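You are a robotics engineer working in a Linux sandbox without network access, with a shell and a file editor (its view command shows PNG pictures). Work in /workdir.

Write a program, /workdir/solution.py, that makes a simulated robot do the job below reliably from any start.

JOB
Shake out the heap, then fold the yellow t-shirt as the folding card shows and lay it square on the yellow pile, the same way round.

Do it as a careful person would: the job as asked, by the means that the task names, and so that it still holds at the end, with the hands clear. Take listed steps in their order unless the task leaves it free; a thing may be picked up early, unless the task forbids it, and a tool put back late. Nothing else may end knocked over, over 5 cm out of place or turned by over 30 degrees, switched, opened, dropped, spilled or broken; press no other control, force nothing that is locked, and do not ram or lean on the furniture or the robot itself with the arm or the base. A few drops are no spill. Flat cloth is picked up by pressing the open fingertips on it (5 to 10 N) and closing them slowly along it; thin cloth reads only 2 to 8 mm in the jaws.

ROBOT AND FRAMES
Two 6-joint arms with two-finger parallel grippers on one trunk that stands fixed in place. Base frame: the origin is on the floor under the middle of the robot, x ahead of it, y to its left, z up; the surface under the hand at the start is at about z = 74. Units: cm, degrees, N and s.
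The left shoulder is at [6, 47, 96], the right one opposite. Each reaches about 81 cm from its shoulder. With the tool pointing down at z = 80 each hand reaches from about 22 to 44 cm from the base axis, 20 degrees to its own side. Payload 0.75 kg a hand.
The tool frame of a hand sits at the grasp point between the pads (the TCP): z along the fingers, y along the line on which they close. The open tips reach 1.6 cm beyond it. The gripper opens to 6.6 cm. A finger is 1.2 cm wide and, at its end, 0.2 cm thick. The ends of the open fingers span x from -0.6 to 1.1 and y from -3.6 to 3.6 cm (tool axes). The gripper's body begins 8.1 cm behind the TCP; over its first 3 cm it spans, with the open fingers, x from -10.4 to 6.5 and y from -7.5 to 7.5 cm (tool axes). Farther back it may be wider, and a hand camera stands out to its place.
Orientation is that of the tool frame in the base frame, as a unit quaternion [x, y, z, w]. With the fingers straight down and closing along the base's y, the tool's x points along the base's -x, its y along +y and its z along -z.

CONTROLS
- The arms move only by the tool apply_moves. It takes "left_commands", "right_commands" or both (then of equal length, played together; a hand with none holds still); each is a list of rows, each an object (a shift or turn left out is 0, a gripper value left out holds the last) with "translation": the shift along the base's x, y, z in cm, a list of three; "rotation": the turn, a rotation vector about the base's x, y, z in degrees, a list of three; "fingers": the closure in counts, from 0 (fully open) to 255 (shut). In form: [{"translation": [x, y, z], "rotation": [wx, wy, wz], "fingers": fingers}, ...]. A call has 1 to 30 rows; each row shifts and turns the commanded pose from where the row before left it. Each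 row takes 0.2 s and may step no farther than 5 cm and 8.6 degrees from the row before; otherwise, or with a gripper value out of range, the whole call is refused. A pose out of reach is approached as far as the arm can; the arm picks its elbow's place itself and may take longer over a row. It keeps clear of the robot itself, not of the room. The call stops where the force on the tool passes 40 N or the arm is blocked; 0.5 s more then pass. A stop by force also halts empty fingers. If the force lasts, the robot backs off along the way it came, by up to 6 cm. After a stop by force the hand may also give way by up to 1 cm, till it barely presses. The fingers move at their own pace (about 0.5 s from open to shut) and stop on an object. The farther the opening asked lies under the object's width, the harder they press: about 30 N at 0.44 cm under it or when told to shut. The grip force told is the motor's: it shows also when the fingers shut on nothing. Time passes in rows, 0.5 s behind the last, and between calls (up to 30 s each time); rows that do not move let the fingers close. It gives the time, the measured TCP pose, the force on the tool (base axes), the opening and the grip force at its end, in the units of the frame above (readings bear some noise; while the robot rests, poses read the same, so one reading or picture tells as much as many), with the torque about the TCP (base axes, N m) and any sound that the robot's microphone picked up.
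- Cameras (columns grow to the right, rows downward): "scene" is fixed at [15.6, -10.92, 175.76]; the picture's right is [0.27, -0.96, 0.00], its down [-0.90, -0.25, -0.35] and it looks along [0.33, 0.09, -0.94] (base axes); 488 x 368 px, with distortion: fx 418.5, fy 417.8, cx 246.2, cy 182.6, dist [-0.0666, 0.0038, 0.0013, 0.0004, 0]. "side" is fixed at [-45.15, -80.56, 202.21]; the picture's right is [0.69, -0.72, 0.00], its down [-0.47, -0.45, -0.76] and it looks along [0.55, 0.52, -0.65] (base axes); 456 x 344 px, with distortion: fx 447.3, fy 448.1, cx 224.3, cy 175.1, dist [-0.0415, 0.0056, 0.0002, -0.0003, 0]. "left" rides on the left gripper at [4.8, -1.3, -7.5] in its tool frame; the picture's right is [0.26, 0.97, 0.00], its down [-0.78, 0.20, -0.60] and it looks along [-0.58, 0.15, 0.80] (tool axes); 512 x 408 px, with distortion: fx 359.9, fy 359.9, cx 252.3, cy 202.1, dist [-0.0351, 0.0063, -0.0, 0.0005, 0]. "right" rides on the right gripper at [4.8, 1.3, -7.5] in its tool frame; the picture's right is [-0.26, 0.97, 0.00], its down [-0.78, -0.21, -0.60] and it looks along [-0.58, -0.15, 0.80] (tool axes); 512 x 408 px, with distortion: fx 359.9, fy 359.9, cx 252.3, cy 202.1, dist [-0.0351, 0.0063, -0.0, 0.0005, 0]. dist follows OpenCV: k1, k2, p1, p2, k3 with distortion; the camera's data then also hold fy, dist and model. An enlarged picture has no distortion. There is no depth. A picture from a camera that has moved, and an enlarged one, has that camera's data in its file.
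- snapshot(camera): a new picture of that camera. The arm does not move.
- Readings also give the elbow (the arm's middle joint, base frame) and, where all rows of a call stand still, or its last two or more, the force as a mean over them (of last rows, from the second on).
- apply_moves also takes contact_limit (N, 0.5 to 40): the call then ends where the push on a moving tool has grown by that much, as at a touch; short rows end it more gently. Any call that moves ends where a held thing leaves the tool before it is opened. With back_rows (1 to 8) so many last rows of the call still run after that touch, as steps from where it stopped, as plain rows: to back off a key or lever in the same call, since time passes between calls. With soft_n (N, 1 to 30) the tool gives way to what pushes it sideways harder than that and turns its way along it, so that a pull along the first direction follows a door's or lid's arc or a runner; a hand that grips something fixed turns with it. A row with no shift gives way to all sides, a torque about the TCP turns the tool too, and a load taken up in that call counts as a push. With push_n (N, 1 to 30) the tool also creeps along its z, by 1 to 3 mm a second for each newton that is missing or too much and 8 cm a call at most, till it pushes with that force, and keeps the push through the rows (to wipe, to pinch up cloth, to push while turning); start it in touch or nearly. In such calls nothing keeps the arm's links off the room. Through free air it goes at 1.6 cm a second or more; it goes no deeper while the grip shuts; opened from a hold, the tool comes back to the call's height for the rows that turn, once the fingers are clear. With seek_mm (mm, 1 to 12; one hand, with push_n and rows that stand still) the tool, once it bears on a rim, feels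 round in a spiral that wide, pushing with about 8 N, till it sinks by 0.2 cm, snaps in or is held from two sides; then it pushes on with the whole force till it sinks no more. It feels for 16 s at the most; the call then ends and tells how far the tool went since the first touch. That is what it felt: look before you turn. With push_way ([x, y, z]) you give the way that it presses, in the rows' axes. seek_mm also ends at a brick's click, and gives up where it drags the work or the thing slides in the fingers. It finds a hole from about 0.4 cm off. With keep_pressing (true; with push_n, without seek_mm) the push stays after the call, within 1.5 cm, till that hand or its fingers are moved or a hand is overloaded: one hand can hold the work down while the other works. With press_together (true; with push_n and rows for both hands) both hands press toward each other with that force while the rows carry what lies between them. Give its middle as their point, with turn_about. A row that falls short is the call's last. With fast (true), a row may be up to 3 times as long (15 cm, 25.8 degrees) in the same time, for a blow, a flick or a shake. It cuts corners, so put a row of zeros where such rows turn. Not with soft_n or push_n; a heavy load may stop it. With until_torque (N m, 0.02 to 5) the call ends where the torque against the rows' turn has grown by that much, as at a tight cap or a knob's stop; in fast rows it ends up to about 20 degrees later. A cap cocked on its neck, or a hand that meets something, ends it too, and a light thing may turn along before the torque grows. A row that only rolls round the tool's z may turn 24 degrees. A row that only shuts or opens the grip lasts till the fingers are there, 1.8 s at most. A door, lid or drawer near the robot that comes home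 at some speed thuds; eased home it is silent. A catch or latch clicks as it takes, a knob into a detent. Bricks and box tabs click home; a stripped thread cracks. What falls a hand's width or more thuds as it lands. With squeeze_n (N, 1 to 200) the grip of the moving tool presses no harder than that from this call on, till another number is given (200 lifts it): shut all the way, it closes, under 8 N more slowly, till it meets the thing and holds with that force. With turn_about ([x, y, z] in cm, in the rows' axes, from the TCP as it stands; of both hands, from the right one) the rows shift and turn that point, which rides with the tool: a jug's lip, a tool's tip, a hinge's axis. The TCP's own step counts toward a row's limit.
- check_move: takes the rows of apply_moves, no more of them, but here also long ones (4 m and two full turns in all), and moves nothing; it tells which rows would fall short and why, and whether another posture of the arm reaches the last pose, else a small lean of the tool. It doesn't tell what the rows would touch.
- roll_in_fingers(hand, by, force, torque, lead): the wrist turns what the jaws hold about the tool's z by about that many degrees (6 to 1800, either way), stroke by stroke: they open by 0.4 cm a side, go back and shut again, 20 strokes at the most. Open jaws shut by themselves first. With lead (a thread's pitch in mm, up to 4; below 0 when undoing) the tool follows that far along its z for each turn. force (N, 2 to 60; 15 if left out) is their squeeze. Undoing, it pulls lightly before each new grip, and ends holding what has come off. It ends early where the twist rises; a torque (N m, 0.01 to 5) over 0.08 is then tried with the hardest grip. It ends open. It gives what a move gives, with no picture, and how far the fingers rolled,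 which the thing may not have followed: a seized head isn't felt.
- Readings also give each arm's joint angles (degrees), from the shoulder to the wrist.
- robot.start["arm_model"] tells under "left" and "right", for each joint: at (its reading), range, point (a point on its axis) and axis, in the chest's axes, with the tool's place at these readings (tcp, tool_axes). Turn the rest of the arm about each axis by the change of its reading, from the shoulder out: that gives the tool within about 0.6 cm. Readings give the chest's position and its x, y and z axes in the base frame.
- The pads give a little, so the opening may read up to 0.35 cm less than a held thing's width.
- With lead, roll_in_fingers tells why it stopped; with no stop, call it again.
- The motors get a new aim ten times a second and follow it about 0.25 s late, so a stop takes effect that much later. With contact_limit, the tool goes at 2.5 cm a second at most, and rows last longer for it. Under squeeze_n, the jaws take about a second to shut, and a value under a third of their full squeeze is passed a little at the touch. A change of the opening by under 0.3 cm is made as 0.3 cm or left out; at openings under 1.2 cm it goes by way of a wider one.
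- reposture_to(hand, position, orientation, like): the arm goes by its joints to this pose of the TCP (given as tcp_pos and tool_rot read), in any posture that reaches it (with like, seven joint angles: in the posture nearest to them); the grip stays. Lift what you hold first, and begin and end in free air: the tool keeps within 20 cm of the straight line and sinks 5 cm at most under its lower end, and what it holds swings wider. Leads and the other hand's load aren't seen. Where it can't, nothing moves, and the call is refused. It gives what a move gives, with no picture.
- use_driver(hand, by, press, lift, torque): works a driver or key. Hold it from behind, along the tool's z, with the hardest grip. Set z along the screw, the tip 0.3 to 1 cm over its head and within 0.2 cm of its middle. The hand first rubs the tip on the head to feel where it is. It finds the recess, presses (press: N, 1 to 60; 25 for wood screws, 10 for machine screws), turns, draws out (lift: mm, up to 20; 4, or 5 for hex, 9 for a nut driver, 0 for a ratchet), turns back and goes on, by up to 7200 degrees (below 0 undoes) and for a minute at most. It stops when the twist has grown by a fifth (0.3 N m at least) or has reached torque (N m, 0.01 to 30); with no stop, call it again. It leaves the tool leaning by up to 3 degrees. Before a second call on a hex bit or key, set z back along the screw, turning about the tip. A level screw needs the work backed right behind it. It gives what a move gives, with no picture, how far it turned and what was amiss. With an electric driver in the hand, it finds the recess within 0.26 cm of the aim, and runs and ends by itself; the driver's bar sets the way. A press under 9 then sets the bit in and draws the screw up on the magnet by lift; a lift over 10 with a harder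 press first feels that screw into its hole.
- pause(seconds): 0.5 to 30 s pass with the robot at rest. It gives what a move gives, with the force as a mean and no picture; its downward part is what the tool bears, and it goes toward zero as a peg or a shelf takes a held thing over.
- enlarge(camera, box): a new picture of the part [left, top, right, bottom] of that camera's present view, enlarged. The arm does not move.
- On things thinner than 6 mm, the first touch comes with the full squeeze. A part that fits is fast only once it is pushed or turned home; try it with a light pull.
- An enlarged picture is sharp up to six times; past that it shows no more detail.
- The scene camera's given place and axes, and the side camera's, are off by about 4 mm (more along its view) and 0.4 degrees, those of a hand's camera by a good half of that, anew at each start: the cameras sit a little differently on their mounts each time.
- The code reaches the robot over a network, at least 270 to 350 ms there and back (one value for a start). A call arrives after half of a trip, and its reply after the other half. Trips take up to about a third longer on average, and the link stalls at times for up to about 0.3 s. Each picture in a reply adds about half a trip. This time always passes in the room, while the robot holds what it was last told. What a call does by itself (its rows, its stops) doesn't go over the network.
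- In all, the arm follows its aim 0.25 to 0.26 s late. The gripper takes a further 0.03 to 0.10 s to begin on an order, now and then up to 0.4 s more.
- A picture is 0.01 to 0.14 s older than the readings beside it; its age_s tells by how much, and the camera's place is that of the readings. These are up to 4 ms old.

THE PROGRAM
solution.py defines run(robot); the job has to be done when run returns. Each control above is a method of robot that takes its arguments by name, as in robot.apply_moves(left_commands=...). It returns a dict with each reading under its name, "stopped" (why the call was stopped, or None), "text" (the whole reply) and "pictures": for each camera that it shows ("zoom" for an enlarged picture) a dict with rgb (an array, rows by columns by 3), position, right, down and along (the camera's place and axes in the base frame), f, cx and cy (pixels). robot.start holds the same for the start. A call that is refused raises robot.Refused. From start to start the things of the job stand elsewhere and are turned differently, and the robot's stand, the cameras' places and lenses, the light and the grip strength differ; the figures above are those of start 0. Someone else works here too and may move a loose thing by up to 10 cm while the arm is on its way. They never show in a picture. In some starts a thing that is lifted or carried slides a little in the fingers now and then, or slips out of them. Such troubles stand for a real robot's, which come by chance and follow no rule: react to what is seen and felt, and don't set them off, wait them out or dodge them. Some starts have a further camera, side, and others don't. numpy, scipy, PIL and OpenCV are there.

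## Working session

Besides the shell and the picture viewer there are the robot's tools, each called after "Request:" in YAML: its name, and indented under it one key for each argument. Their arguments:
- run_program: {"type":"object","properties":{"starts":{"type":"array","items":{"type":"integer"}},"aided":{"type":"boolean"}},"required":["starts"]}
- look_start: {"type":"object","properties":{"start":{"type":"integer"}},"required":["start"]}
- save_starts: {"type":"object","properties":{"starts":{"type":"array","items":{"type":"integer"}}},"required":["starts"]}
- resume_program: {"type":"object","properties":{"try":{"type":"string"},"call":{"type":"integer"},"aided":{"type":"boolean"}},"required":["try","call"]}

Start 0 reads:
time_s: 0.0
left_tcp_pos: [34.44, 7.39, 97.62]
left_tool_rot: [0.003, 1.0, 0.009, -0.008]
left_contact_force: [-0.9, -0.6, -0.8]
left_wrist_torque: [0.03, 0.03, -0.02]
left_gripper_width: 6.6
left_grasp_force: 0.0
left_joint angles: [54.3, 27.9, 0.0, 66.2, 0.1, 87.2, 53.9]
left_elbow: [17.31, 31.29, 119.7]
right_tcp_pos: [37.54, -25.33, 105.16]
right_tool_rot: [-0.002, 1.0, -0.006, -0.009]
right_contact_force: [-0.8, -0.5, -0.2]
right_wrist_torque: [-0.01, 0.02, -0.01]
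right_gripper_width: 6.6
right_grasp_force: 0.1
right_joint angles: [34.5, 5.3, 0.0, 85.1, 0.0, 90.8, 34.2]
right_elbow: [13.2, -42.1, 125.29]
chest position: [-0.0, 0.0, 95.99]
chest axes: [[1.0, 0.0, 0.0], [0.0, 1.0, 0.0], [0.0, 0.0, 1.0]]
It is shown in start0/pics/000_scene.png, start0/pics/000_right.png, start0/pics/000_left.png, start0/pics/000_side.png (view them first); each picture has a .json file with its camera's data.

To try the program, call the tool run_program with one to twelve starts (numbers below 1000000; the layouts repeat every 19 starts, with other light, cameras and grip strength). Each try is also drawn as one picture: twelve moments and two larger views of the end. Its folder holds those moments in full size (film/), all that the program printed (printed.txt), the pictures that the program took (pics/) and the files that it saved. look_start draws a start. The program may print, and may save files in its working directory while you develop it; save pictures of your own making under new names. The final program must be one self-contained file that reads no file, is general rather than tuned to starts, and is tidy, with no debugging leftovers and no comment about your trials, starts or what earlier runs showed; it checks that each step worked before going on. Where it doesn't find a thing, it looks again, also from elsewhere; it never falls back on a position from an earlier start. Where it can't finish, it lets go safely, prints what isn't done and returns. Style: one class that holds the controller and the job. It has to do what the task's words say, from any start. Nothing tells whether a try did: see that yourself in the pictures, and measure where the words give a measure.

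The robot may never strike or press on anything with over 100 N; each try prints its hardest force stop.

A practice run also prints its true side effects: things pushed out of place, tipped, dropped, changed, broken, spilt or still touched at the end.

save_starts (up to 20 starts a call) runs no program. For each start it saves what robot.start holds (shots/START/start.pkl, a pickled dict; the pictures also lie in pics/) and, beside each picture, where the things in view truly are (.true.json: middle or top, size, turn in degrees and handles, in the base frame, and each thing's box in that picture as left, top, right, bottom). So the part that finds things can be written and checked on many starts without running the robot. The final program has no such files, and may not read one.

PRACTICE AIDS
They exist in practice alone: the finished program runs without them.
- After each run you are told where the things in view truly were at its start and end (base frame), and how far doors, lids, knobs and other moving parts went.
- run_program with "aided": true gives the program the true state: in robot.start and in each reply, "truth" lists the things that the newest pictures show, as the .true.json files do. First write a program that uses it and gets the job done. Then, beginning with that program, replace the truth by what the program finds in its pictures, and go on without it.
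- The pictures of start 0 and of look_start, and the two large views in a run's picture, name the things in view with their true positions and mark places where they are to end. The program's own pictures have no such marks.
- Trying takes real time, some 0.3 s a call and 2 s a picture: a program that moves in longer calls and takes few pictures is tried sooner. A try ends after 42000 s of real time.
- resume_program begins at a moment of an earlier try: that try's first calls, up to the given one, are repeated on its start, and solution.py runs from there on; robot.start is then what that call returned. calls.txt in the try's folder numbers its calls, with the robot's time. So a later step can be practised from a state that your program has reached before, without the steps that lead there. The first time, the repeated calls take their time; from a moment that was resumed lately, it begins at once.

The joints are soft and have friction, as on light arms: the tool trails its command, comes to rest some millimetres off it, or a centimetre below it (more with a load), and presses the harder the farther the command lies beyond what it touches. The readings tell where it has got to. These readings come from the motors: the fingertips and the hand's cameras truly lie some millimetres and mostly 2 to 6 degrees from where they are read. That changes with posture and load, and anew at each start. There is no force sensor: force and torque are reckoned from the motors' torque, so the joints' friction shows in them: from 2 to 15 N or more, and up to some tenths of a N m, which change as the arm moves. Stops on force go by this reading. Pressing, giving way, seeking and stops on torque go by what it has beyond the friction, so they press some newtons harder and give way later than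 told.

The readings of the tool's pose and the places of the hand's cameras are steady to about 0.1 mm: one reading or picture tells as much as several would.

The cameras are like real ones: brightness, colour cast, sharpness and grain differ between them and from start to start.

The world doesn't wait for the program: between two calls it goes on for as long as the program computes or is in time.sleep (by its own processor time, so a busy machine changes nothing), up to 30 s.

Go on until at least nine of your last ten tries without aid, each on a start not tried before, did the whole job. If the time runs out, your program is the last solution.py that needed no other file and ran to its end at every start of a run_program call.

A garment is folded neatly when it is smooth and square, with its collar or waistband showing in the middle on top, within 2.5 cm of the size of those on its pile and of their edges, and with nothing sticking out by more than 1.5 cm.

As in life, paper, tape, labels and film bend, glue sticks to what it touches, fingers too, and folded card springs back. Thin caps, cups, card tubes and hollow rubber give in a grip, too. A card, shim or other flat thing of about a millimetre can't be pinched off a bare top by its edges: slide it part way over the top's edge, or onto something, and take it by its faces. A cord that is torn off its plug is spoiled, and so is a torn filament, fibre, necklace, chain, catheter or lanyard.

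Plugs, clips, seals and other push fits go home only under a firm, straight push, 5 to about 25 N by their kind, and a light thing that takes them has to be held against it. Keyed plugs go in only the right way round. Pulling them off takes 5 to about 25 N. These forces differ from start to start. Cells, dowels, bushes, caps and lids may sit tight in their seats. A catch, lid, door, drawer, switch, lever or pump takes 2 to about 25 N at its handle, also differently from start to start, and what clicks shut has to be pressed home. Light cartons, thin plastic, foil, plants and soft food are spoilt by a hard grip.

```bash
cd /workdir; ls -laR . | head -50; for f in start0/pics/*.json; do echo $f; cat $f; echo; done; nproc; free -g; python3 -c "import cv2, numpy, scipy; print(cv2.__version__, numpy.__version__, scipy.__version__)"; pip list 2>/dev/null
```

```text
.:
total 16
drwxr-xr-x  4 agent agent 4096 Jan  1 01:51 .
drwxr-xr-x 22 root  root  4096 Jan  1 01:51 ..
drwxr-xr-x  2 agent agent 4096 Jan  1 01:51 pics
drwxr-xr-x  3 agent agent 4096 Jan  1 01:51 start0

./pics:
total 8
drwxr-xr-x 2 agent agent 4096 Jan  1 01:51 .
drwxr-xr-x 4 agent agent 4096 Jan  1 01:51 ..

./start0:
total 12
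drwxr-xr-x 3 agent agent 4096 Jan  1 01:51 .
drwxr-xr-x 4 agent agent 4096 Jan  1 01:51 ..
drwxr-xr-x 2 agent agent 4096 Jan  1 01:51 pics

./start0/pics:
total 1096
drwxr-xr-x 2 agent agent   4096 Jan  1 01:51 .
drwxr-xr-x 3 agent agent   4096 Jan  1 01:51 ..
-rw-r--r-- 1 agent agent    270 Jan  1  1970 000_left.json
-rw-r--r-- 1 agent agent 311129 Jan  1  1970 000_left.png
-rw-r--r-- 1 agent agent    271 Jan  1  1970 000_right.json
-rw-r--r-- 1 agent agent 230060 Jan  1  1970 000_right.png
-rw-r--r-- 1 agent agent    274 Jan  1  1970 000_scene.json
-rw-r--r-- 1 agent agent 296292 Jan  1  1970 000_scene.png
-rw-r--r-- 1 agent agent    276 Jan  1  1970 000_side.json
-rw-r--r-- 1 agent agent 252724 Jan  1  1970 000_side.png
start0/pics/000_left.json
{"position": [29.8, 6.12, 105.28], "right": [-0.2494, 0.9682, 0.0207], "down": [0.7859, 0.1898, 0.5886], "along": [0.5659, 0.1631, -0.8082], "f": 359.9, "cx": 252.3, "cy": 202.1, "fy": 359.9, "dist": [-0.0351, 0.0063, -0.0, 0.0005, 0], "model": "radial", "age_s": 0.042}
start0/pics/000_right.json
{"position": [33.0, -24.02, 112.68], "right": [0.2527, 0.9675, -0.0158], "down": [0.7861, -0.1958, 0.5862], "along": [0.564, -0.1606, -0.81], "f": 359.9, "cx": 252.3, "cy": 202.1, "fy": 359.9, "dist": [-0.0351, 0.0063, -0.0, 0.0005, 0], "model": "radial", "age_s": 0.029}
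start0/pics/000_scene.json
{"position": [15.6, -10.92, 175.76], "right": [0.2655, -0.9641, 0.0], "down": [-0.9041, -0.2489, -0.3473], "along": [0.3349, 0.0922, -0.9377], "f": 418.5, "cx": 246.2, "cy": 182.6, "fy": 417.8, "dist": [-0.0666, 0.0038, 0.0013, 0.0004, 0], "model": "radial", "age_s": 0.081}
start0/pics/000_side.json
{"position": [-45.15, -80.56, 202.21], "right": [0.6918, -0.7221, 0.0], "down": [-0.4725, -0.4527, -0.7562], "along": [0.5461, 0.5231, -0.6543], "f": 447.3, "cx": 224.3, "cy": 175.1, "fy": 448.1, "dist": [-0.0415, 0.0056, 0.0002, -0.0003, 0], "model": "radial", "age_s": 0.11}
2
               total        used        free      shared  buff/cache   available
Mem:               3           0           3           0           0           3
Swap:              0           0           0
4.12.0 2.3.5 1.16.1
```

View /workdir/start0/pics/000_scene.png

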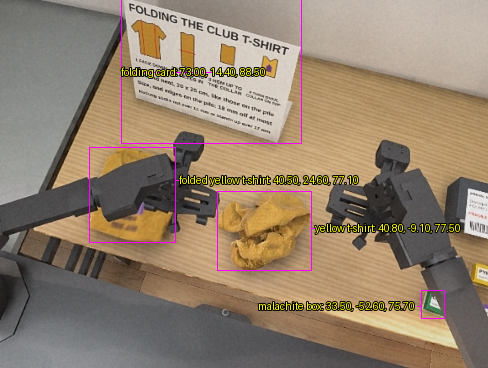

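View /workdir/start0/pics/000_right.png

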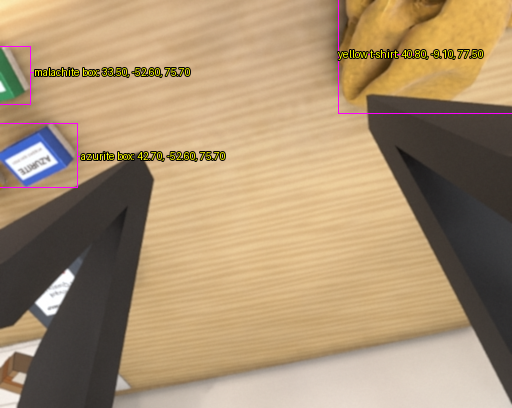

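View /workdir/start0/pics/000_left.png

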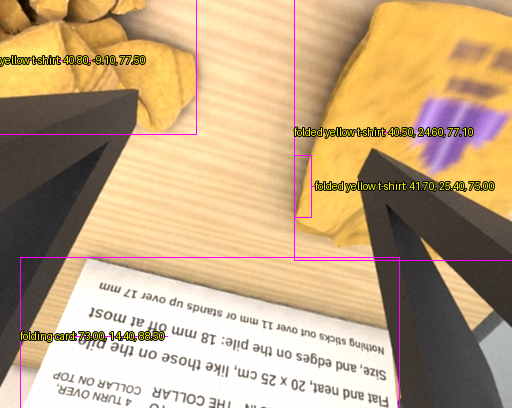

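View /workdir/start0/pics/000_side.png

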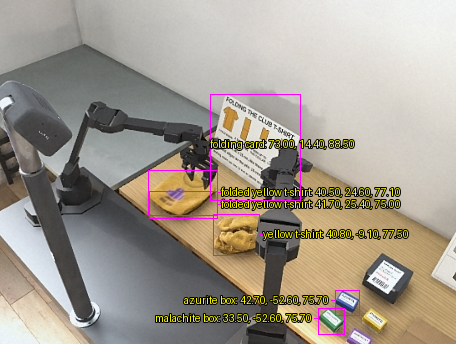

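Request:
save_starts:
  starts: [0,1,2,3,4,5,6,7,8,9,10,11,12,13,14,15,16,17,18]

```text
shots/0: start.pkl, pics/000_scene.true.json, pics/000_right.true.json, pics/000_left.true.json, pics/000_side.true.json
shots/1: start.pkl, pics/000_scene.true.json, pics/000_right.true.json, pics/000_left.true.json, pics/000_side.true.json
shots/2: start.pkl, pics/000_scene.true.json, pics/000_right.true.json, pics/000_left.true.json, pics/000_side.true.json
shots/3: start.pkl, pics/000_scene.true.json, pics/000_right.true.json, pics/000_left.true.json, pics/000_side.true.json
shots/4: start.pkl, pics/000_scene.true.json, pics/000_right.true.json, pics/000_left.true.json, pics/000_side.true.json
shots/5: start.pkl, pics/000_scene.true.json, pics/000_right.true.json, pics/000_left.true.json, pics/000_side.true.json
shots/6: start.pkl, pics/000_scene.true.json, pics/000_right.true.json, pics/000_left.true.json, pics/000_side.true.json
shots/7: start.pkl, pics/000_scene.true.json, pics/000_right.true.json, pics/000_left.true.json, pics/000_side.true.json
shots/8: start.pkl, pics/000_scene.true.json, pics/000_right.true.json, pics/000_left.true.json, pics/000_side.true.json
shots/9: start.pkl, pics/000_scene.true.json, pics/000_right.true.json, pics/000_left.true.json, pics/000_side.true.json
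shots/10: start.pkl, pics/000_scene.true.json, pics/000_right.true.json, pics/000_left.true.json, pics/000_side.true.json
shots/11: start.pkl, pics/000_scene.true.json, pics/000_right.true.json, pics/000_left.true.json, pics/000_side.true.json
shots/12: start.pkl, pics/000_scene.true.json, pics/000_right.true.json, pics/000_left.true.json, pics/000_side.true.json
shots/13: start.pkl, pics/000_scene.true.json, pics/000_right.true.json, pics/000_left.true.json, pics/000_side.true.json
shots/14: start.pkl, pics/000_scene.true.json, pics/000_right.true.json, pics/000_left.true.json, pics/000_side.true.json
shots/15: start.pkl, pics/000_scene.true.json, pics/000_right.true.json, pics/000_left.true.json, pics/000_side.true.json
shots/16: start.pkl, pics/000_scene.true.json, pics/000_right.true.json, pics/000_left.true.json, pics/000_side.true.json
shots/17: start.pkl, pics/000_scene.true.json, pics/000_right.true.json, pics/000_left.true.json, pics/000_side.true.json
shots/18: start.pkl, pics/000_scene.true.json, pics/000_right.true.json, pics/000_left.true.json, pics/000_side.true.json
```

```bash
cd /workdir; cat > solution.py <<'EOF'
import numpy as np
def run(robot):
    print(robot.start.keys())
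    for k,v in robot.start.items():
        if k not in ('pictures',): print(k, v)
    r = robot.enlarge(camera="scene", box=[115,0,305,145])
    print(r['text'])
    r = robot.enlarge(camera="scene", box=[80,140,330,280])
    print({k:(v if k!='rgb' else v.shape) for k,v in r['pictures']['zoom'].items()})
    print([m for m in dir(robot) if not m.startswith('_')])
EOF
```

```text
(no output)
```

Request:
run_program:
  starts: [0]
  aided: true

```text
start 0: the program ran to its end; ended at 1 s after 2 calls; force stops 0; side effects: none; picture: runs/002_start0/film.png
truly, at the start (base frame, cm): yellow t-shirt middle [40.8, -9.1, 77.5], its own corners (two of the hem, then the upper outer ends) [[42.4, -15.5, 74.1], [38.4, -9.7, 74.1], [43.3, 1.2, 74.1], [45.0, -7.3, 74.1]], the middle of its top edge [43.2, -7.9, 81.6], 17% lying open; folded yellow t-shirt middle [40.5, 24.6, 77.1], turned -85.0 degrees; folded yellow t-shirt middle [41.7, 25.4, 75.0], turned -88.0 degrees; malachite box middle [33.5, -52.6, 75.7], turned -96.0 degrees; azurite box middle [42.7, -52.6, 75.7], turned -83.0 degrees; folding card middle [73.0, 14.4, 88.5], turned -95.0 degrees
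truly, at the end (base frame, cm): yellow t-shirt middle [40.8, -9.1, 77.5], its own corners (two of the hem, then the upper outer ends) [[42.4, -15.5, 74.1], [38.4, -9.7, 74.1], [43.3, 1.2, 74.1], [45.0, -7.3, 74.1]], the middle of its top edge [43.2, -7.9, 81.6], 17% lying open; folded yellow t-shirt middle [40.5, 24.6, 77.1], turned -85.0 degrees; folded yellow t-shirt middle [41.7, 25.4, 75.0], turned -88.0 degrees; malachite box middle [33.5, -52.6, 75.7], turned -96.0 degrees; azurite box middle [42.7, -52.6, 75.7], turned -83.0 degrees; folding card middle [73.0, 14.4, 88.5], turned -95.0 degrees
3, 74.1]], 'lies_open': 0.17, 'neck': [43.2, -7.9, 81.6]}, {'name': 'folded yellow t-shirt', 'centre': [40.5, 24.6, 77.1], 'size': [21.5, 24.4, 2.1], 'yaw': -85.0, 'tilt': 0, 'foot_top_z': [76.1, 78.1]}, {'name': 'folded yellow t-shirt', 'centre': [41.7, 25.4, 75.0], 'size': [21.5, 24.4, 2.1], 'yaw': -88.0, 'tilt': 0, 'foot_top_z': [73.8, 76.2]}, {'name': 'malachite box', 'centre': [33.5, -52.6, 75.7], 'size': [6.2, 4.6, 3.4], 'yaw': -96.0, 'tilt': 0, 'foot_top_z': [74.0, 77.4]}, {'name': 'azurite box', 'centre': [42.7, -52.6, 75.7], 'size': [6.2, 4.6, 3.4], 'yaw': -83.0, 'tilt': 0, 'foot_top_z': [74.0, 77.4]}, {'name': 'folding card', 'centre': [73.0, 14.4, 88.5], 'size': [42.0, 13.6, 29.0], 'yaw': -95.0, 'tilt': 0, 'foot_top_z': [74.0, 103.0]}]
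arm_model {'left': {'at': [54.26, 27.88, 0.0, 66.23, 0.13, 87.25, 53.89], 'range': [[-175.0, 175.0], [-104.0, 70.0], [0.0, 0.0], [2.0, 178.0], [-175.0, 175.0], [-105.0, 126.0], [-175.0, 175.0]], 'point': [[6.0, 47.0, -4.8], [6.0, 47.0, 0.0], [6.0, 47.0, 0.0], [17.27, 31.34, 23.73], [28.92, 15.15, 22.3], [34.75, 7.05, 21.58], [34.58, 7.24, 11.11]], 'axis': [[0.0, 0.0, -1.0], [0.8117, 0.5841, 0.0], [0.0, 0.0, 0.0], [0.8117, 0.5841, 0.0], [-0.5826, 0.8096, 0.0718], [0.8116, 0.5843, -0.0022], [0.0157, -0.0181, 0.9997]], 'slides': [False, False, False, False, False, False, False], 'tcp': [34.44, 7.41, 1.61], 'tool_axes': [[-0.9999, 0.0055, 0.015], [0.0057, 0.9998, 0.018], [-0.0149, 0.0181, -0.9997]]}, 'right': {'at': [34.48, 5.26, 0.0, 85.12, 0.01, 90.83, 34.19], 'range': [[-175.0, 175.0], [-104.0, 70.0], [0.0, 0.0], [2.0, 178.0], [-175.0, 175.0], [-105.0, 126.0], [-175.0, 175.0]], 'point': [[6.0, -47.0, -4.81], [6.0, -47.0, 0.0], [6.0, -47.0, 0.0], [13.15, -42.09, 29.33], [29.64, -30.76, 29.2], [37.88, -25.1, 29.13], [37.7, -25.22, 18.66]], 'axis': [[0.0, 0.0, 1.0], [-0.5662, 0.8243, 0.0], [0.0, 0.0, 0.0], [-0.5662, 0.8243, 0.0], [0.8243, 0.5662, -0.0066], [-0.5662, 0.8243, 0.0002], [-0.0174, -0.0118, -0.9998]], 'slides': [False, False, False, False, False, False, False], 'tcp': [37.54, -25.34, 9.16], 'tool_axes': [[-0.9999, -0.0042, 0.0167], [-0.0043, 0.9999, -0.0117], [-0.0166, -0.0118, -0.9998]]}}
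2.49 times; it has an f, cx and cy of its own
{'position': array([ 15.6 , -10.92, 175.76]), 'right': array([ 0.2655, -0.9641,  0.    ]), 'down': array([-0.9041, -0.2489, -0.3473]), 'along': array([ 0.3349,  0.0922, -0.9377]), 'f': 807.8, 'cx': 325.4, 'cy': 132.5, 'age_s': 0.106, 'rgb': (372, 488, 3)}
['Refused', 'start']
```

```bash
cd /workdir; ls -R runs | head -50; cat runs/002_start0/printed.txt | head -50; cat runs/002_start0/calls.txt; cat shots/0/pics/000_scene.true.json
```

```text
runs:
002_start0

runs/002_start0:
calls.txt
film
film.png
pics
printed.txt
solution.py

runs/002_start0/film:
00_0s.png
01_0s.png
02_0s.png
03_0s.png
04_0s.png
05_0s.png
06_1s.png
07_1s.png
08_1s.png
09_1s.png
10_1s.png
11_1s.png

runs/002_start0/pics:
000_left.json
000_left.png
000_right.json
000_right.png
000_scene.json
000_scene.png
000_side.json
000_side.png
001_zoom.json
001_zoom.png
002_zoom.json
002_zoom.png
dict_keys(['stopped', 'text', 'time_s', 'left_tcp_pos', 'left_tool_rot', 'left_contact_force', 'left_wrist_torque', 'left_gripper_width', 'left_grasp_force', 'left_joint angles', 'left_elbow', 'right_tcp_pos', 'right_tool_rot', 'right_contact_force', 'right_wrist_torque', 'right_gripper_width', 'right_grasp_force', 'right_joint angles', 'right_elbow', 'chest position', 'chest axes', 'truth', 'pictures', 'arm_model'])
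stopped None
text time_s: 0.0
left_tcp_pos: [34.44, 7.39, 97.62]
left_tool_rot: [0.003, 1.0, 0.009, -0.008]
left_contact_force: [-0.9, -0.6, -0.8]
left_wrist_torque: [0.03, 0.03, -0.02]
left_gripper_width: 6.6
left_grasp_force: 0.0
left_joint angles: [54.3, 27.9, 0.0, 66.2, 0.1, 87.2, 53.9]
left_elbow: [17.31, 31.29, 119.7]
right_tcp_pos: [37.54, -25.33, 105.16]
right_tool_rot: [-0.002, 1.0, -0.006, -0.009]
right_contact_force: [-0.8, -0.5, -0.2]
right_wrist_torque: [-0.01, 0.02, -0.01]
right_gripper_width: 6.6
right_grasp_force: 0.1
right_joint angles: [34.5, 5.3, 0.0, 85.1, 0.0, 90.8, 34.2]
right_elbow: [13.2, -42.1, 125.29]
chest position: [-0.0, 0.0, 95.99]
chest axes: [[1.0, 0.0, 0.0], [0.0, 1.0, 0.0], [0.0, 0.0, 1.0]]
time_s 0.0
left_tcp_pos [34.44, 7.39, 97.62]
left_tool_rot [0.003, 1.0, 0.009, -0.008]
left_contact_force [-0.9, -0.6, -0.8]
left_wrist_torque [0.03, 0.03, -0.02]
left_gripper_width 6.6
left_grasp_force 0.0
left_joint angles [54.3, 27.9, 0.0, 66.2, 0.1, 87.2, 53.9]
left_elbow [17.31, 31.29, 119.7]
right_tcp_pos [37.54, -25.33, 105.16]
right_tool_rot [-0.002, 1.0, -0.006, -0.009]
right_contact_force [-0.8, -0.5, -0.2]
right_wrist_torque [-0.01, 0.02, -0.01]
right_gripper_width 6.6
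right_grasp_force 0.1
right_joint angles [34.5, 5.3, 0.0, 85.1, 0.0, 90.8, 34.2]
right_elbow [13.2, -42.1, 125.29]
chest position [-0.0, 0.0, 95.99]
chest axes [[1.0, 0.0, 0.0], [0.0, 1.0, 0.0], [0.0, 0.0, 1.0]]
truth [{'name': 'yellow t-shirt', 'centre': [40.8, -9.1, 77.5], 'corners': [[29.8, -4.6, 74.3], [44.7, -18.4, 80.0], [50.4, -10.7, 77.1], [40.8, 3.2, 74.5]], 'top_z': 84.3, 'own_corners': [[42.4, -15.5, 74.1], [38.4, -9.7, 74.1], [43.3, 1.2, 74.1], [45.0, -7.3, 74.1]], 'lies_open': 0.17, 'neck': [43.2, -7.9, 81.6]}, {'name': 'folded yellow t-shirt', 'centre': [40.5, 24.6, 77.1], 'size': [21.5, 24.4, 2.1], 'yaw': -85.0, 'tilt': 0, 'foot_top_z': [76.1, 78.1]}, {'name': 'folded yellow t-shirt', 'centre': [41.7, 25.4, 75.0], 'size': [21.5, 24.4, 2.1], 'yaw': -88.0, 'tilt': 0, 'foot_top_z': [73.8, 76.2]}, {'name': 'malachite box', 'centre': [33.5, -52.6, 75.7], 'size': [6.2, 4.6, 3.4], 'yaw': -96.0, 'tilt': 0, 'foot_top_z': [74.0, 77.4]}, {'name': 'azurite box', 'centre': [42.7, -52.6, 75.7], 'size': [6.2, 4.6, 3.4], 'yaw': -83.0, 'tilt': 0, 'foot_top_z': [74.0, 77.4]}, {'name': 'folding card', 'centre': [73.0, 14.4, 88.5], 'size': [42.0, 13.6, 29.0], 'yaw': -95.0, 'tilt': 0, 'foot_top_z': [74.0, 103.0]}]
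arm_model {'left': {'at': [54.26, 27.88, 0.0, 66.23, 0.13, 87.25, 53.89], 'range': [[-175.0, 175.0], [-104.0, 70.0], [0.0, 0.0], [2.0, 178.0], [-175.0, 175.0], [-105.0, 126.0], [-175.0, 175.0]], 'point': [[6.0, 47.0, -4.8], [6.0, 47.0, 0.0], [6.0, 47.0, 0.0], [17.27, 31.34, 23.73], [28.92, 15.15, 22.3], [34.75, 7.05, 21.58], [34.58, 7.24, 11.11]], 'axis': [[0.0, 0.0, -1.0], [0.8117, 0.5841, 0.0], [0.0, 0.0, 0.0], [0.8117, 0.5841, 0.0], [-0.5826, 0.8096, 0.0718], [0.8116, 0.5843, -0.0022], [0.0157, -0.0181, 0.9997]], 'slides': [False, False, False, False, False, False, False], 'tcp': [34.44, 7.41, 1.61], 'tool_axes': [[-0.9999, 0.0055, 0.015], [0.0057, 0.9998, 0.018], [-0.0149, 0.0181, -0.9997]]}, 'right': {'at': [34.48, 5.26, 0.0, 85.12, 0.01, 90.83, 34.19], 'range': [[-175.0, 175.0], [-104.0, 70.0], [0.0, 0.0], [2.0, 178.0], [-175.0, 175.0], [-105.0, 126.0], [-175.0, 175.0]], 'point': [[6.0, -47.0, -4.81], [6.0, -47.0, 0.0], [6.0, -47.0, 0.0], [13.15, -42.09, 29.33], [29.64, -30.76, 29.2], [37.88, -25.1, 29.13], [37.7, -25.22, 18.66]], 'axis': [[0.0, 0.0, 1.0], [-0.5662, 0.8243, 0.0], [0.0, 0.0, 0.0], [-0.5662, 0.8243, 0.0], [0.8243, 0.5662, -0.0066], [-0.5662, 0.8243, 0.0002], [-0.0174, -0.0118, -0.9998]], 'slides': [False, False, False, False, False, False, False], 'tcp': [37.54, -25.34, 9.16], 'tool_axes': [[-0.9999, -0.0042, 0.0167], [-0.0043, 0.9999, -0.0117], [-0.0166, -0.0118, -0.9998]]}}
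2.49 times; it has an f, cx and cy of its own
{'position': array([ 15.6 , -10.92, 175.76]), 'right': array([ 0.2655, -0.9641,  0.    ]), 'down': array([-0.9041, -0.2489, -0.3473]), 'along': array([ 0.3349,  0.0922, -0.9377]), 'f': 807.8, 'cx': 325.4, 'cy': 132.5, 'age_s': 0.106, 'rgb': (372, 488, 3)}
['Refused', 'start']
1 0.2 s enlarge
2 0.8 s enlarge
{"time_s": 0.0, "things": [{"name": "yellow t-shirt", "centre": [40.8, -9.1, 77.5], "corners": [[29.8, -4.6, 74.3], [44.7, -18.4, 80.0], [50.4, -10.7, 77.1], [40.8, 3.2, 74.5]], "top_z": 84.3, "own_corners": [[42.4, -15.5, 74.1], [38.4, -9.7, 74.1], [43.3, 1.2, 74.1], [45.0, -7.3, 74.1]], "lies_open": 0.17, "neck": [43.2, -7.9, 81.6], "box": [217, 191, 311, 270]}, {"name": "folded yellow t-shirt", "centre": [40.5, 24.6, 77.1], "size": [21.5, 24.4, 2.1], "yaw": -85.0, "tilt": 0, "foot_top_z": [76.1, 78.1], "box": [89, 147, 175, 242]}, {"name": "folded yellow t-shirt", "centre": [41.7, 25.4, 75.0], "size": [21.5, 24.4, 2.1], "yaw": -88.0, "tilt": 0, "foot_top_z": [73.8, 76.2]}, {"name": "malachite box", "centre": [33.5, -52.6, 75.7], "size": [6.2, 4.6, 3.4], "yaw": -96.0, "tilt": 0, "foot_top_z": [74.0, 77.4], "box": [421, 290, 444, 318]}, {"name": "azurite box", "centre": [42.7, -52.6, 75.7], "size": [6.2, 4.6, 3.4], "yaw": -83.0, "tilt": 0, "foot_top_z": [74.0, 77.4]}, {"name": "folding card", "centre": [73.0, 14.4, 88.5], "size": [42.0, 13.6, 29.0], "yaw": -95.0, "tilt": 0, "foot_top_z": [74.0, 103.0], "box": [121, -3, 301, 143]}]}
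```

View /workdir/runs/002_start0/pics/001_zoom.png

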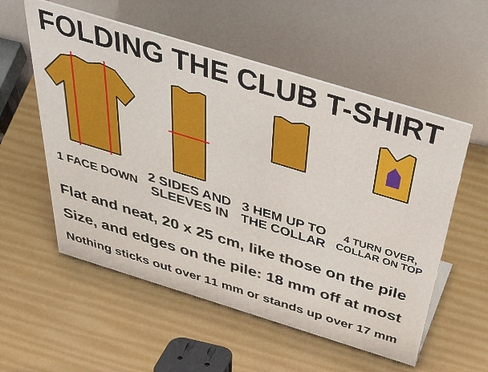

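View /workdir/runs/002_start0/pics/002_zoom.png

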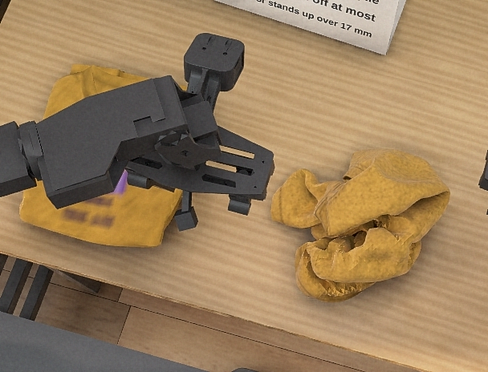

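View /workdir/runs/002_start0/film.png

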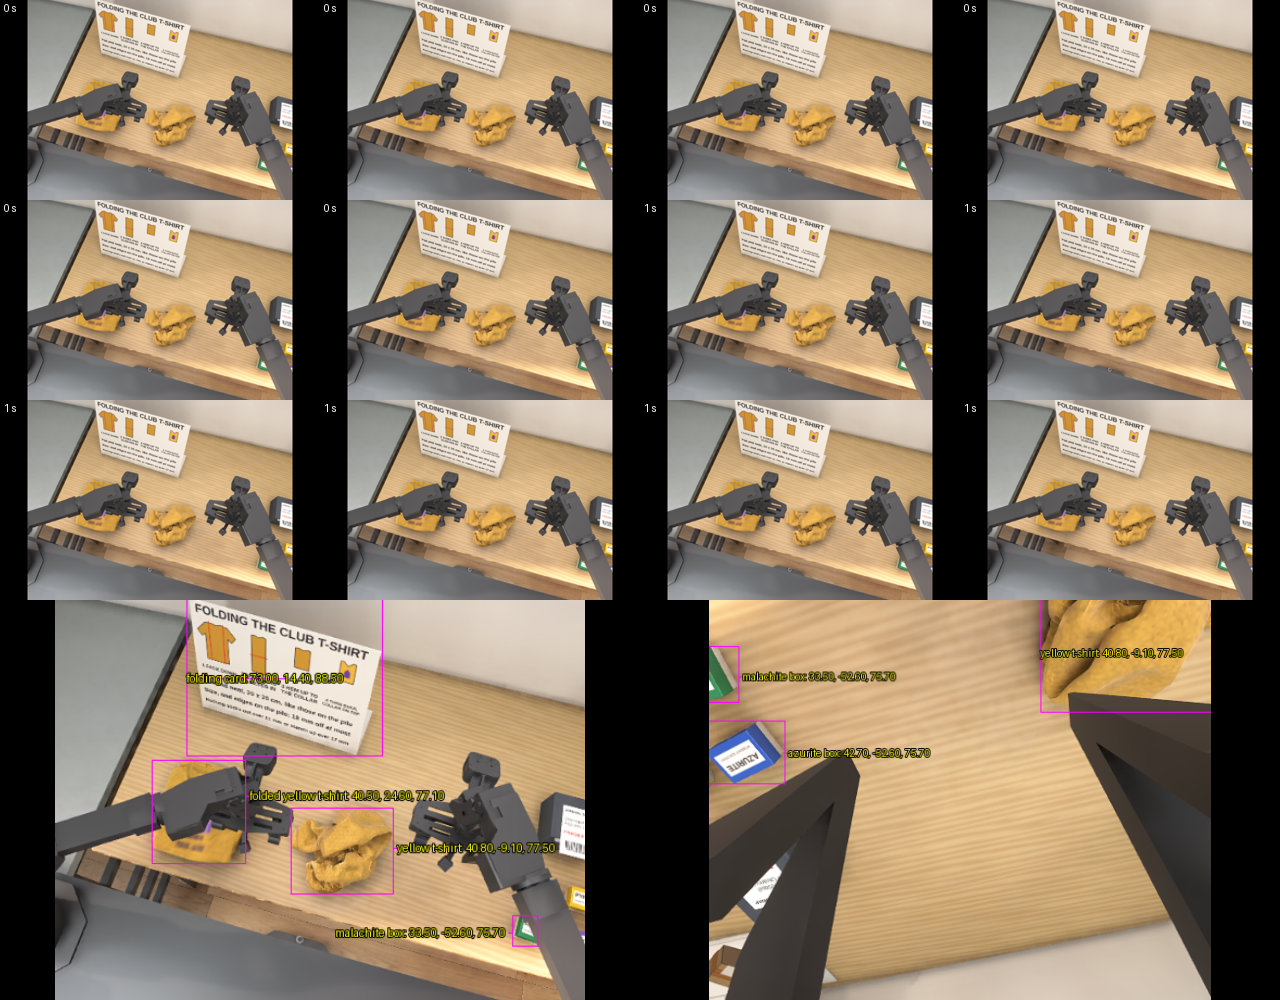

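```bash
cd /workdir; mkdir -p dev tmp; cat > dev/mont.py <<'EOF'
import cv2, numpy as np, sys
def montage(imgs, cols, labels=None, scale=1.0):
    h=max(i.shape[0] for i in imgs); w=max(i.shape[1] for i in imgs)
    rows=(len(imgs)+cols-1)//cols
    M=np.zeros((rows*h,cols*w,3),np.uint8)
    for k,i in enumerate(imgs):
        r,c=divmod(k,cols)
        M[r*h:r*h+i.shape[0],c*w:c*w+i.shape[1]]=i
        if labels: cv2.putText(M,str(labels[k]),(c*w+4,r*h+18),0,0.6,(0,0,255),2)
    if scale!=1: M=cv2.resize(M,None,fx=scale,fy=scale,interpolation=cv2.INTER_AREA)
    return M
if __name__=='__main__':
    out=sys.argv[1]; cols=int(sys.argv[2]); scale=float(sys.argv[3]); fs=sys.argv[4:]
    cv2.imwrite(out,montage([cv2.imread(f) for f in fs],cols,[f.split('/')[-1][:-4] for f in fs],scale))
EOF
python3 - <<'EOF'
import pickle,sys,cv2,json,numpy as np
sys.path.insert(0,'dev')
from mont import montage
ims=[]
for s in range(19):
    d=pickle.load(open(f'shots/{s}/start.pkl','rb'))
    ims.append(d['pictures']['scene']['rgb'][:,:,::-1])
    p=d['pictures']['scene']
    print(s,list(d['pictures']),p['rgb'].shape,p['position'],p['along'],p['f'],d['left_tcp_pos'],d['right_tcp_pos'],d['chest position'],d['arm_model']['left']['point'][1])
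    for t in json.load(open(f'shots/{s}/pics/000_scene.true.json'))['things']:
        print('    ',t['name'],t['centre'],t.get('size'),t.get('yaw'))
cv2.imwrite('tmp/m1.png',montage(ims[:12],4,list(range(12))))
cv2.imwrite('tmp/m2.png',montage(ims[12:],4,list(range(12,19))))
EOF
```

```text
0 ['scene', 'right', 'left', 'side'] (368, 488, 3) [ 15.6  -10.92 175.76] [ 0.3349  0.0922 -0.9377] 418.5 [34.44, 7.39, 97.62] [37.54, -25.33, 105.16] [-0.0, 0.0, 95.99] [6.0, 47.0, 0.0]
     yellow t-shirt [40.8, -9.1, 77.5] None None
     folded yellow t-shirt [40.5, 24.6, 77.1] [21.5, 24.4, 2.1] -85.0
     folded yellow t-shirt [41.7, 25.4, 75.0] [21.5, 24.4, 2.1] -88.0
     malachite box [33.5, -52.6, 75.7] [6.2, 4.6, 3.4] -96.0
     azurite box [42.7, -52.6, 75.7] [6.2, 4.6, 3.4] -83.0
     folding card [73.0, 14.4, 88.5] [42.0, 13.6, 29.0] -95.0
1 ['scene', 'right', 'left', 'side'] (368, 488, 3) [ 20.36  11.91 178.45] [ 0.2621  0.025  -0.9647] 401.8 [34.23, 8.62, 97.65] [32.39, -14.15, 105.43] [-0.02, 0.01, 95.99] [6.0, 47.0, 0.0]
     yellow t-shirt [46.6, -0.7, 77.5] None None
     folded yellow t-shirt [46.7, 21.5, 77.1] [21.5, 24.4, 2.1] -80.0
     folded yellow t-shirt [47.8, 22.8, 75.0] [21.5, 24.4, 2.1] -83.0
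2 ['scene', 'right', 'left', 'side'] (368, 488, 3) [ 34.03  13.53 178.03] [ 0.1454 -0.047  -0.9883] 400.0 [33.71, 10.55, 97.68] [36.12, -20.93, 102.26] [0.0, 0.01, 96.0] [6.0, 47.0, 0.0]
     yellow t-shirt [42.2, -2.9, 77.5] None None
     folded yellow t-shirt [51.0, 27.2, 77.1] [21.5, 24.4, 2.1] -73.0
     folded yellow t-shirt [52.0, 28.5, 75.0] [21.5, 24.4, 2.1] -75.0
     malachite box [33.5, -52.6, 75.7] [6.2, 4.6, 3.4] -96.0
     azurite box [42.7, -52.6, 75.7] [6.2, 4.6, 3.4] -83.0
3 ['scene', 'right', 'left', 'side'] (368, 488, 3) [ 12.56   3.11 176.29] [ 0.3634  0.0447 -0.9306] 403.5 [33.26, 12.13, 101.52] [31.64, -15.71, 104.09] [0.0, 0.02, 95.98] [6.0, 47.0, 0.0]
     yellow t-shirt [44.9, -8.4, 77.5] None None
     folded yellow t-shirt [40.7, 22.7, 77.1] [21.5, 24.4, 2.1] -85.0
     folded yellow t-shirt [41.9, 23.5, 75.0] [21.5, 24.4, 2.1] -87.0
4 ['scene', 'right', 'left', 'side'] (368, 488, 3) [ 13.62   0.28 170.46] [ 0.2864 -0.006  -0.9581] 401.2 [31.34, 16.48, 104.4] [32.88, -12.82, 104.73] [0.0, 0.0, 96.01] [6.0, 47.0, 0.0]
     yellow t-shirt [39.3, -1.8, 77.5] None None
     folded yellow t-shirt [37.4, 36.2, 77.1] [21.5, 24.4, 2.1] -85.0
     folded yellow t-shirt [38.6, 37.1, 75.0] [21.5, 24.4, 2.1] -87.0
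     folding card [67.6, 3.0, 88.5] [42.0, 13.6, 29.0] -74.0
5 ['scene', 'right', 'left', 'side'] (368, 488, 3) [ 11.25  12.78 176.57] [ 0.3682  0.0824 -0.9261] 399.0 [42.91, 26.28, 101.7] [33.38, -11.32, 99.79] [-0.01, 0.02, 96.0] [6.0, 47.0, 0.0]
     yellow t-shirt [41.0, 1.0, 77.5] None None
     folded yellow t-shirt [46.2, 42.4, 77.1] [21.5, 24.4, 2.1] -90.0
     folded yellow t-shirt [47.1, 42.8, 75.0] [21.5, 24.4, 2.1] -92.0
     folding card [79.0, 29.4, 88.5] [42.0, 13.6, 29.0] -98.0
     malachite box [33.5, -42.6, 75.7] [6.2, 4.6, 3.4] -96.0
     azurite box [42.7, -42.6, 75.7] [6.2, 4.6, 3.4] -83.0
6 ['scene', 'right', 'left', 'side'] (368, 488, 3) [ 14.88  -1.49 171.78] [ 0.3559  0.0377 -0.9337] 392.6 [34.42, 7.68, 97.62] [30.69, -17.63, 107.92] [0.01, -0.02, 96.03] [6.0, 47.0, 0.0]
     yellow t-shirt [47.6, -6.5, 77.5] None None
     folded yellow t-shirt [43.3, 25.6, 77.1] [21.5, 24.4, 2.1] -87.0
     folded yellow t-shirt [44.3, 26.1, 75.0] [21.5, 24.4, 2.1] -90.0
7 ['scene', 'right', 'left', 'side'] (368, 488, 3) [ 4.1160e+01 -1.0000e-01  1.7928e+02] [ 0.1346  0.2769 -0.9514] 403.3 [44.65, 36.31, 102.85] [27.94, -7.3, 106.17] [0.01, -0.01, 96.0] [6.0, 47.0, 0.0]
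     yellow t-shirt [44.1, 7.4, 77.5] None None
     folded yellow t-shirt [52.7, 39.7, 77.1] [21.5, 24.4, 2.1] -100.0
     folded yellow t-shirt [53.7, 39.2, 75.0] [21.5, 24.4, 2.1] -102.0
     malachite box [38.5, -37.6, 75.7] [6.2, 4.6, 3.4] -96.0
8 ['scene', 'right', 'left', 'side'] (368, 488, 3) [ 14.1   26.31 210.88] [ 0.2495 -0.1093 -0.9622] 463.7 [37.55, 18.31, 101.35] [33.57, -10.8, 103.57] [0.0, -0.0, 96.0] [6.0, 47.0, 0.0]
     yellow t-shirt [35.3, -5.7, 77.5] None None
     folded yellow t-shirt [44.0, 32.8, 77.1] [21.5, 24.4, 2.1] -76.0
     folded yellow t-shirt [45.1, 34.1, 75.0] [21.5, 24.4, 2.1] -79.0
     folding card [75.4, 21.9, 88.5] [42.0, 13.6, 29.0] -87.0
9 ['scene', 'right', 'left', 'side'] (368, 488, 3) [ 19.94   7.06 170.77] [ 0.3738 -0.1637 -0.913 ] 453.8 [33.84, 10.29, 103.18] [38.72, -30.06, 101.87] [0.01, -0.01, 95.99] [6.0, 47.0, 0.0]
     yellow t-shirt [48.5, -10.9, 77.5] None None
     folded yellow t-shirt [50.2, 18.7, 77.1] [21.5, 24.4, 2.1] -83.0
     folded yellow t-shirt [51.4, 19.7, 75.0] [21.5, 24.4, 2.1] -86.0
     malachite box [38.5, -57.6, 75.7] [6.2, 4.6, 3.4] -96.0
     azurite box [47.7, -57.6, 75.7] [6.2, 4.6, 3.4] -83.0
10 ['scene', 'right', 'left', 'side'] (368, 488, 3) [ 30.98   0.63 177.99] [ 0.1734  0.0708 -0.9823] 294.9 [33.43, 11.52, 101.73] [38.51, -15.84, 97.76] [-0.01, 0.0, 96.02] [6.0, 47.0, 0.0]
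     yellow t-shirt [38.4, -1.9, 77.5] None None
     folded yellow t-shirt [46.0, 30.7, 77.1] [21.5, 24.4, 2.1] -66.0
     folded yellow t-shirt [46.7, 31.5, 75.0] [21.5, 24.4, 2.1] -68.0
     azurite box [37.7, -47.6, 75.7] [6.2, 4.6, 3.4] -83.0
     malachite box [28.5, -47.6, 75.7] [6.2, 4.6, 3.4] -96.0
     label feeder [53.6, -53.0, 77.7] [12.0, 11.8, 7.5] -90.0
11 ['scene', 'right', 'left', 'side'] (368, 488, 3) [ 34.46 -11.75 174.21] [ 0.1341 -0.0045 -0.991 ] 354.5 [35.07, 3.48, 97.55] [32.37, -30.85, 103.23] [-0.01, -0.01, 96.0] [6.0, 47.0, 0.0]
     yellow t-shirt [46.3, -10.3, 77.5] None None
     folded yellow t-shirt [44.8, 21.5, 77.1] [21.5, 24.4, 2.1] -81.0
     folded yellow t-shirt [46.0, 22.7, 75.0] [21.5, 24.4, 2.1] -84.0
     malachite box [33.5, -62.6, 75.7] [6.2, 4.6, 3.4] -96.0
     folding card [76.3, 7.4, 88.5] [42.0, 13.6, 29.0] -70.0
     azurite box [42.7, -62.6, 75.7] [6.2, 4.6, 3.4] -83.0
12 ['scene', 'right', 'left', 'side'] (368, 488, 3) [ 12.14  16.69 176.1 ] [ 0.2975  0.0163 -0.9546] 418.5 [42.53, 41.64, 103.42] [34.72, -5.38, 97.6] [0.0, 0.0, 96.0] [6.0, 47.0, 0.0]
     yellow t-shirt [43.2, 12.0, 77.5] None None
     folded yellow t-shirt [39.4, 39.2, 77.1] [21.5, 24.4, 2.1] -90.0
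     folded yellow t-shirt [40.3, 39.5, 75.0] [21.5, 24.4, 2.1] -93.0
     folding card [70.9, 28.2, 88.5] [42.0, 13.6, 29.0] -97.0
     azurite box [37.7, -37.6, 75.7] [6.2, 4.6, 3.4] -83.0
     malachite box [28.5, -37.6, 75.7] [6.2, 4.6, 3.4] -96.0
13 ['scene', 'right', 'left', 'side'] (368, 488, 3) [ 25.67  10.8  172.59] [ 0.3308  0.1136 -0.9368] 463.7 [40.51, 25.17, 102.26] [34.03, -9.08, 97.7] [-0.02, -0.02, 96.02] [6.0, 47.0, 0.0]
     yellow t-shirt [54.0, 15.1, 77.5] None None
     folded yellow t-shirt [37.8, 33.4, 77.1] [21.5, 24.4, 2.1] -35.0
     folded yellow t-shirt [37.7, 35.1, 75.0] [21.5, 24.4, 2.1] -38.0
     folding card [65.2, 48.2, 88.5] [42.0, 13.6, 29.0] -33.0
14 ['scene', 'right', 'left', 'side'] (368, 488, 3) [ 28.27 -17.06 171.06] [ 0.2447  0.0103 -0.9696] 370.3 [33.78, 10.21, 97.69] [46.28, -34.01, 101.38] [-0.01, 0.01, 96.0] [6.0, 47.0, 0.0]
     yellow t-shirt [48.4, -2.7, 77.5] None None
     folded yellow t-shirt [46.1, 20.3, 77.1] [21.5, 24.4, 2.1] -83.0
     folded yellow t-shirt [47.3, 21.4, 75.0] [21.5, 24.4, 2.1] -85.0
     azurite box [47.7, -57.6, 75.7] [6.2, 4.6, 3.4] -83.0
     label feeder [63.6, -63.0, 77.7] [12.0, 11.8, 7.5] -90.0
     pyrite box [47.7, -67.8, 75.7] [6.2, 4.6, 3.4] -93.0
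     amethyst box [38.5, -67.8, 75.7] [6.2, 4.6, 3.4] -85.0
15 ['scene', 'right', 'left', 'side'] (368, 488, 3) [ 27.76  14.11 180.93] [ 0.1262  0.0543 -0.9905] 334.2 [26.71, 11.25, 108.08] [32.15, -14.73, 103.69] [0.0, -0.02, 96.01] [6.0, 47.0, 0.0]
     yellow t-shirt [42.9, -1.2, 77.5] None None
     folded yellow t-shirt [38.8, 27.7, 77.1] [21.5, 24.4, 2.1] -84.0
     folded yellow t-shirt [40.0, 28.6, 75.0] [21.5, 24.4, 2.1] -87.0
     azurite box [37.7, -47.6, 75.7] [6.2, 4.6, 3.4] -83.0
16 ['scene', 'right', 'left', 'side'] (368, 488, 3) [ 20.05   4.08 175.87] [ 0.2864  0.1124 -0.9515] 402.2 [37.54, 18.25, 97.76] [33.22, -11.84, 97.76] [-0.01, -0.0, 95.99] [6.0, 47.0, 0.0]
     yellow t-shirt [49.2, 9.1, 77.5] None None
     folded yellow t-shirt [44.1, 31.8, 77.1] [21.5, 24.4, 2.1] -83.0
     folded yellow t-shirt [45.3, 32.7, 75.0] [21.5, 24.4, 2.1] -86.0
     malachite box [33.5, -42.6, 75.7] [6.2, 4.6, 3.4] -96.0
     folding card [73.7, 20.7, 88.5] [42.0, 13.6, 29.0] -101.0
     azurite box [42.7, -42.6, 75.7] [6.2, 4.6, 3.4] -83.0
17 ['scene', 'right', 'left', 'side'] (368, 488, 3) [  9.67  -7.53 205.5 ] [ 0.2534  0.122  -0.9596] 463.7 [31.95, 15.36, 103.04] [32.16, -14.5, 100.85] [-0.01, -0.02, 96.01] [6.0, 47.0, 0.0]
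     yellow t-shirt [39.3, -3.4, 77.5] None None
     folded yellow t-shirt [38.4, 34.9, 77.1] [21.5, 24.4, 2.1] -100.0
     folded yellow t-shirt [39.4, 34.5, 75.0] [21.5, 24.4, 2.1] -103.0
     folding card [69.3, 21.8, 88.5] [42.0, 13.6, 29.0] -77.0
     malachite box [28.5, -47.6, 75.7] [6.2, 4.6, 3.4] -96.0
     azurite box [37.7, -47.6, 75.7] [6.2, 4.6, 3.4] -83.0
18 ['scene', 'right', 'left', 'side'] (368, 488, 3) [ 27.25  24.82 176.65] [ 0.2112 -0.0648 -0.9753] 439.7 [31.78, 15.57, 101.73] [28.21, -6.06, 106.79] [-0.02, -0.0, 95.99] [6.0, 47.0, 0.0]
     yellow t-shirt [39.7, 5.2, 77.5] None None
     folded yellow t-shirt [47.5, 33.4, 77.1] [21.5, 24.4, 2.1] -112.0
     folded yellow t-shirt [48.5, 33.7, 75.0] [21.5, 24.4, 2.1] -115.0
```

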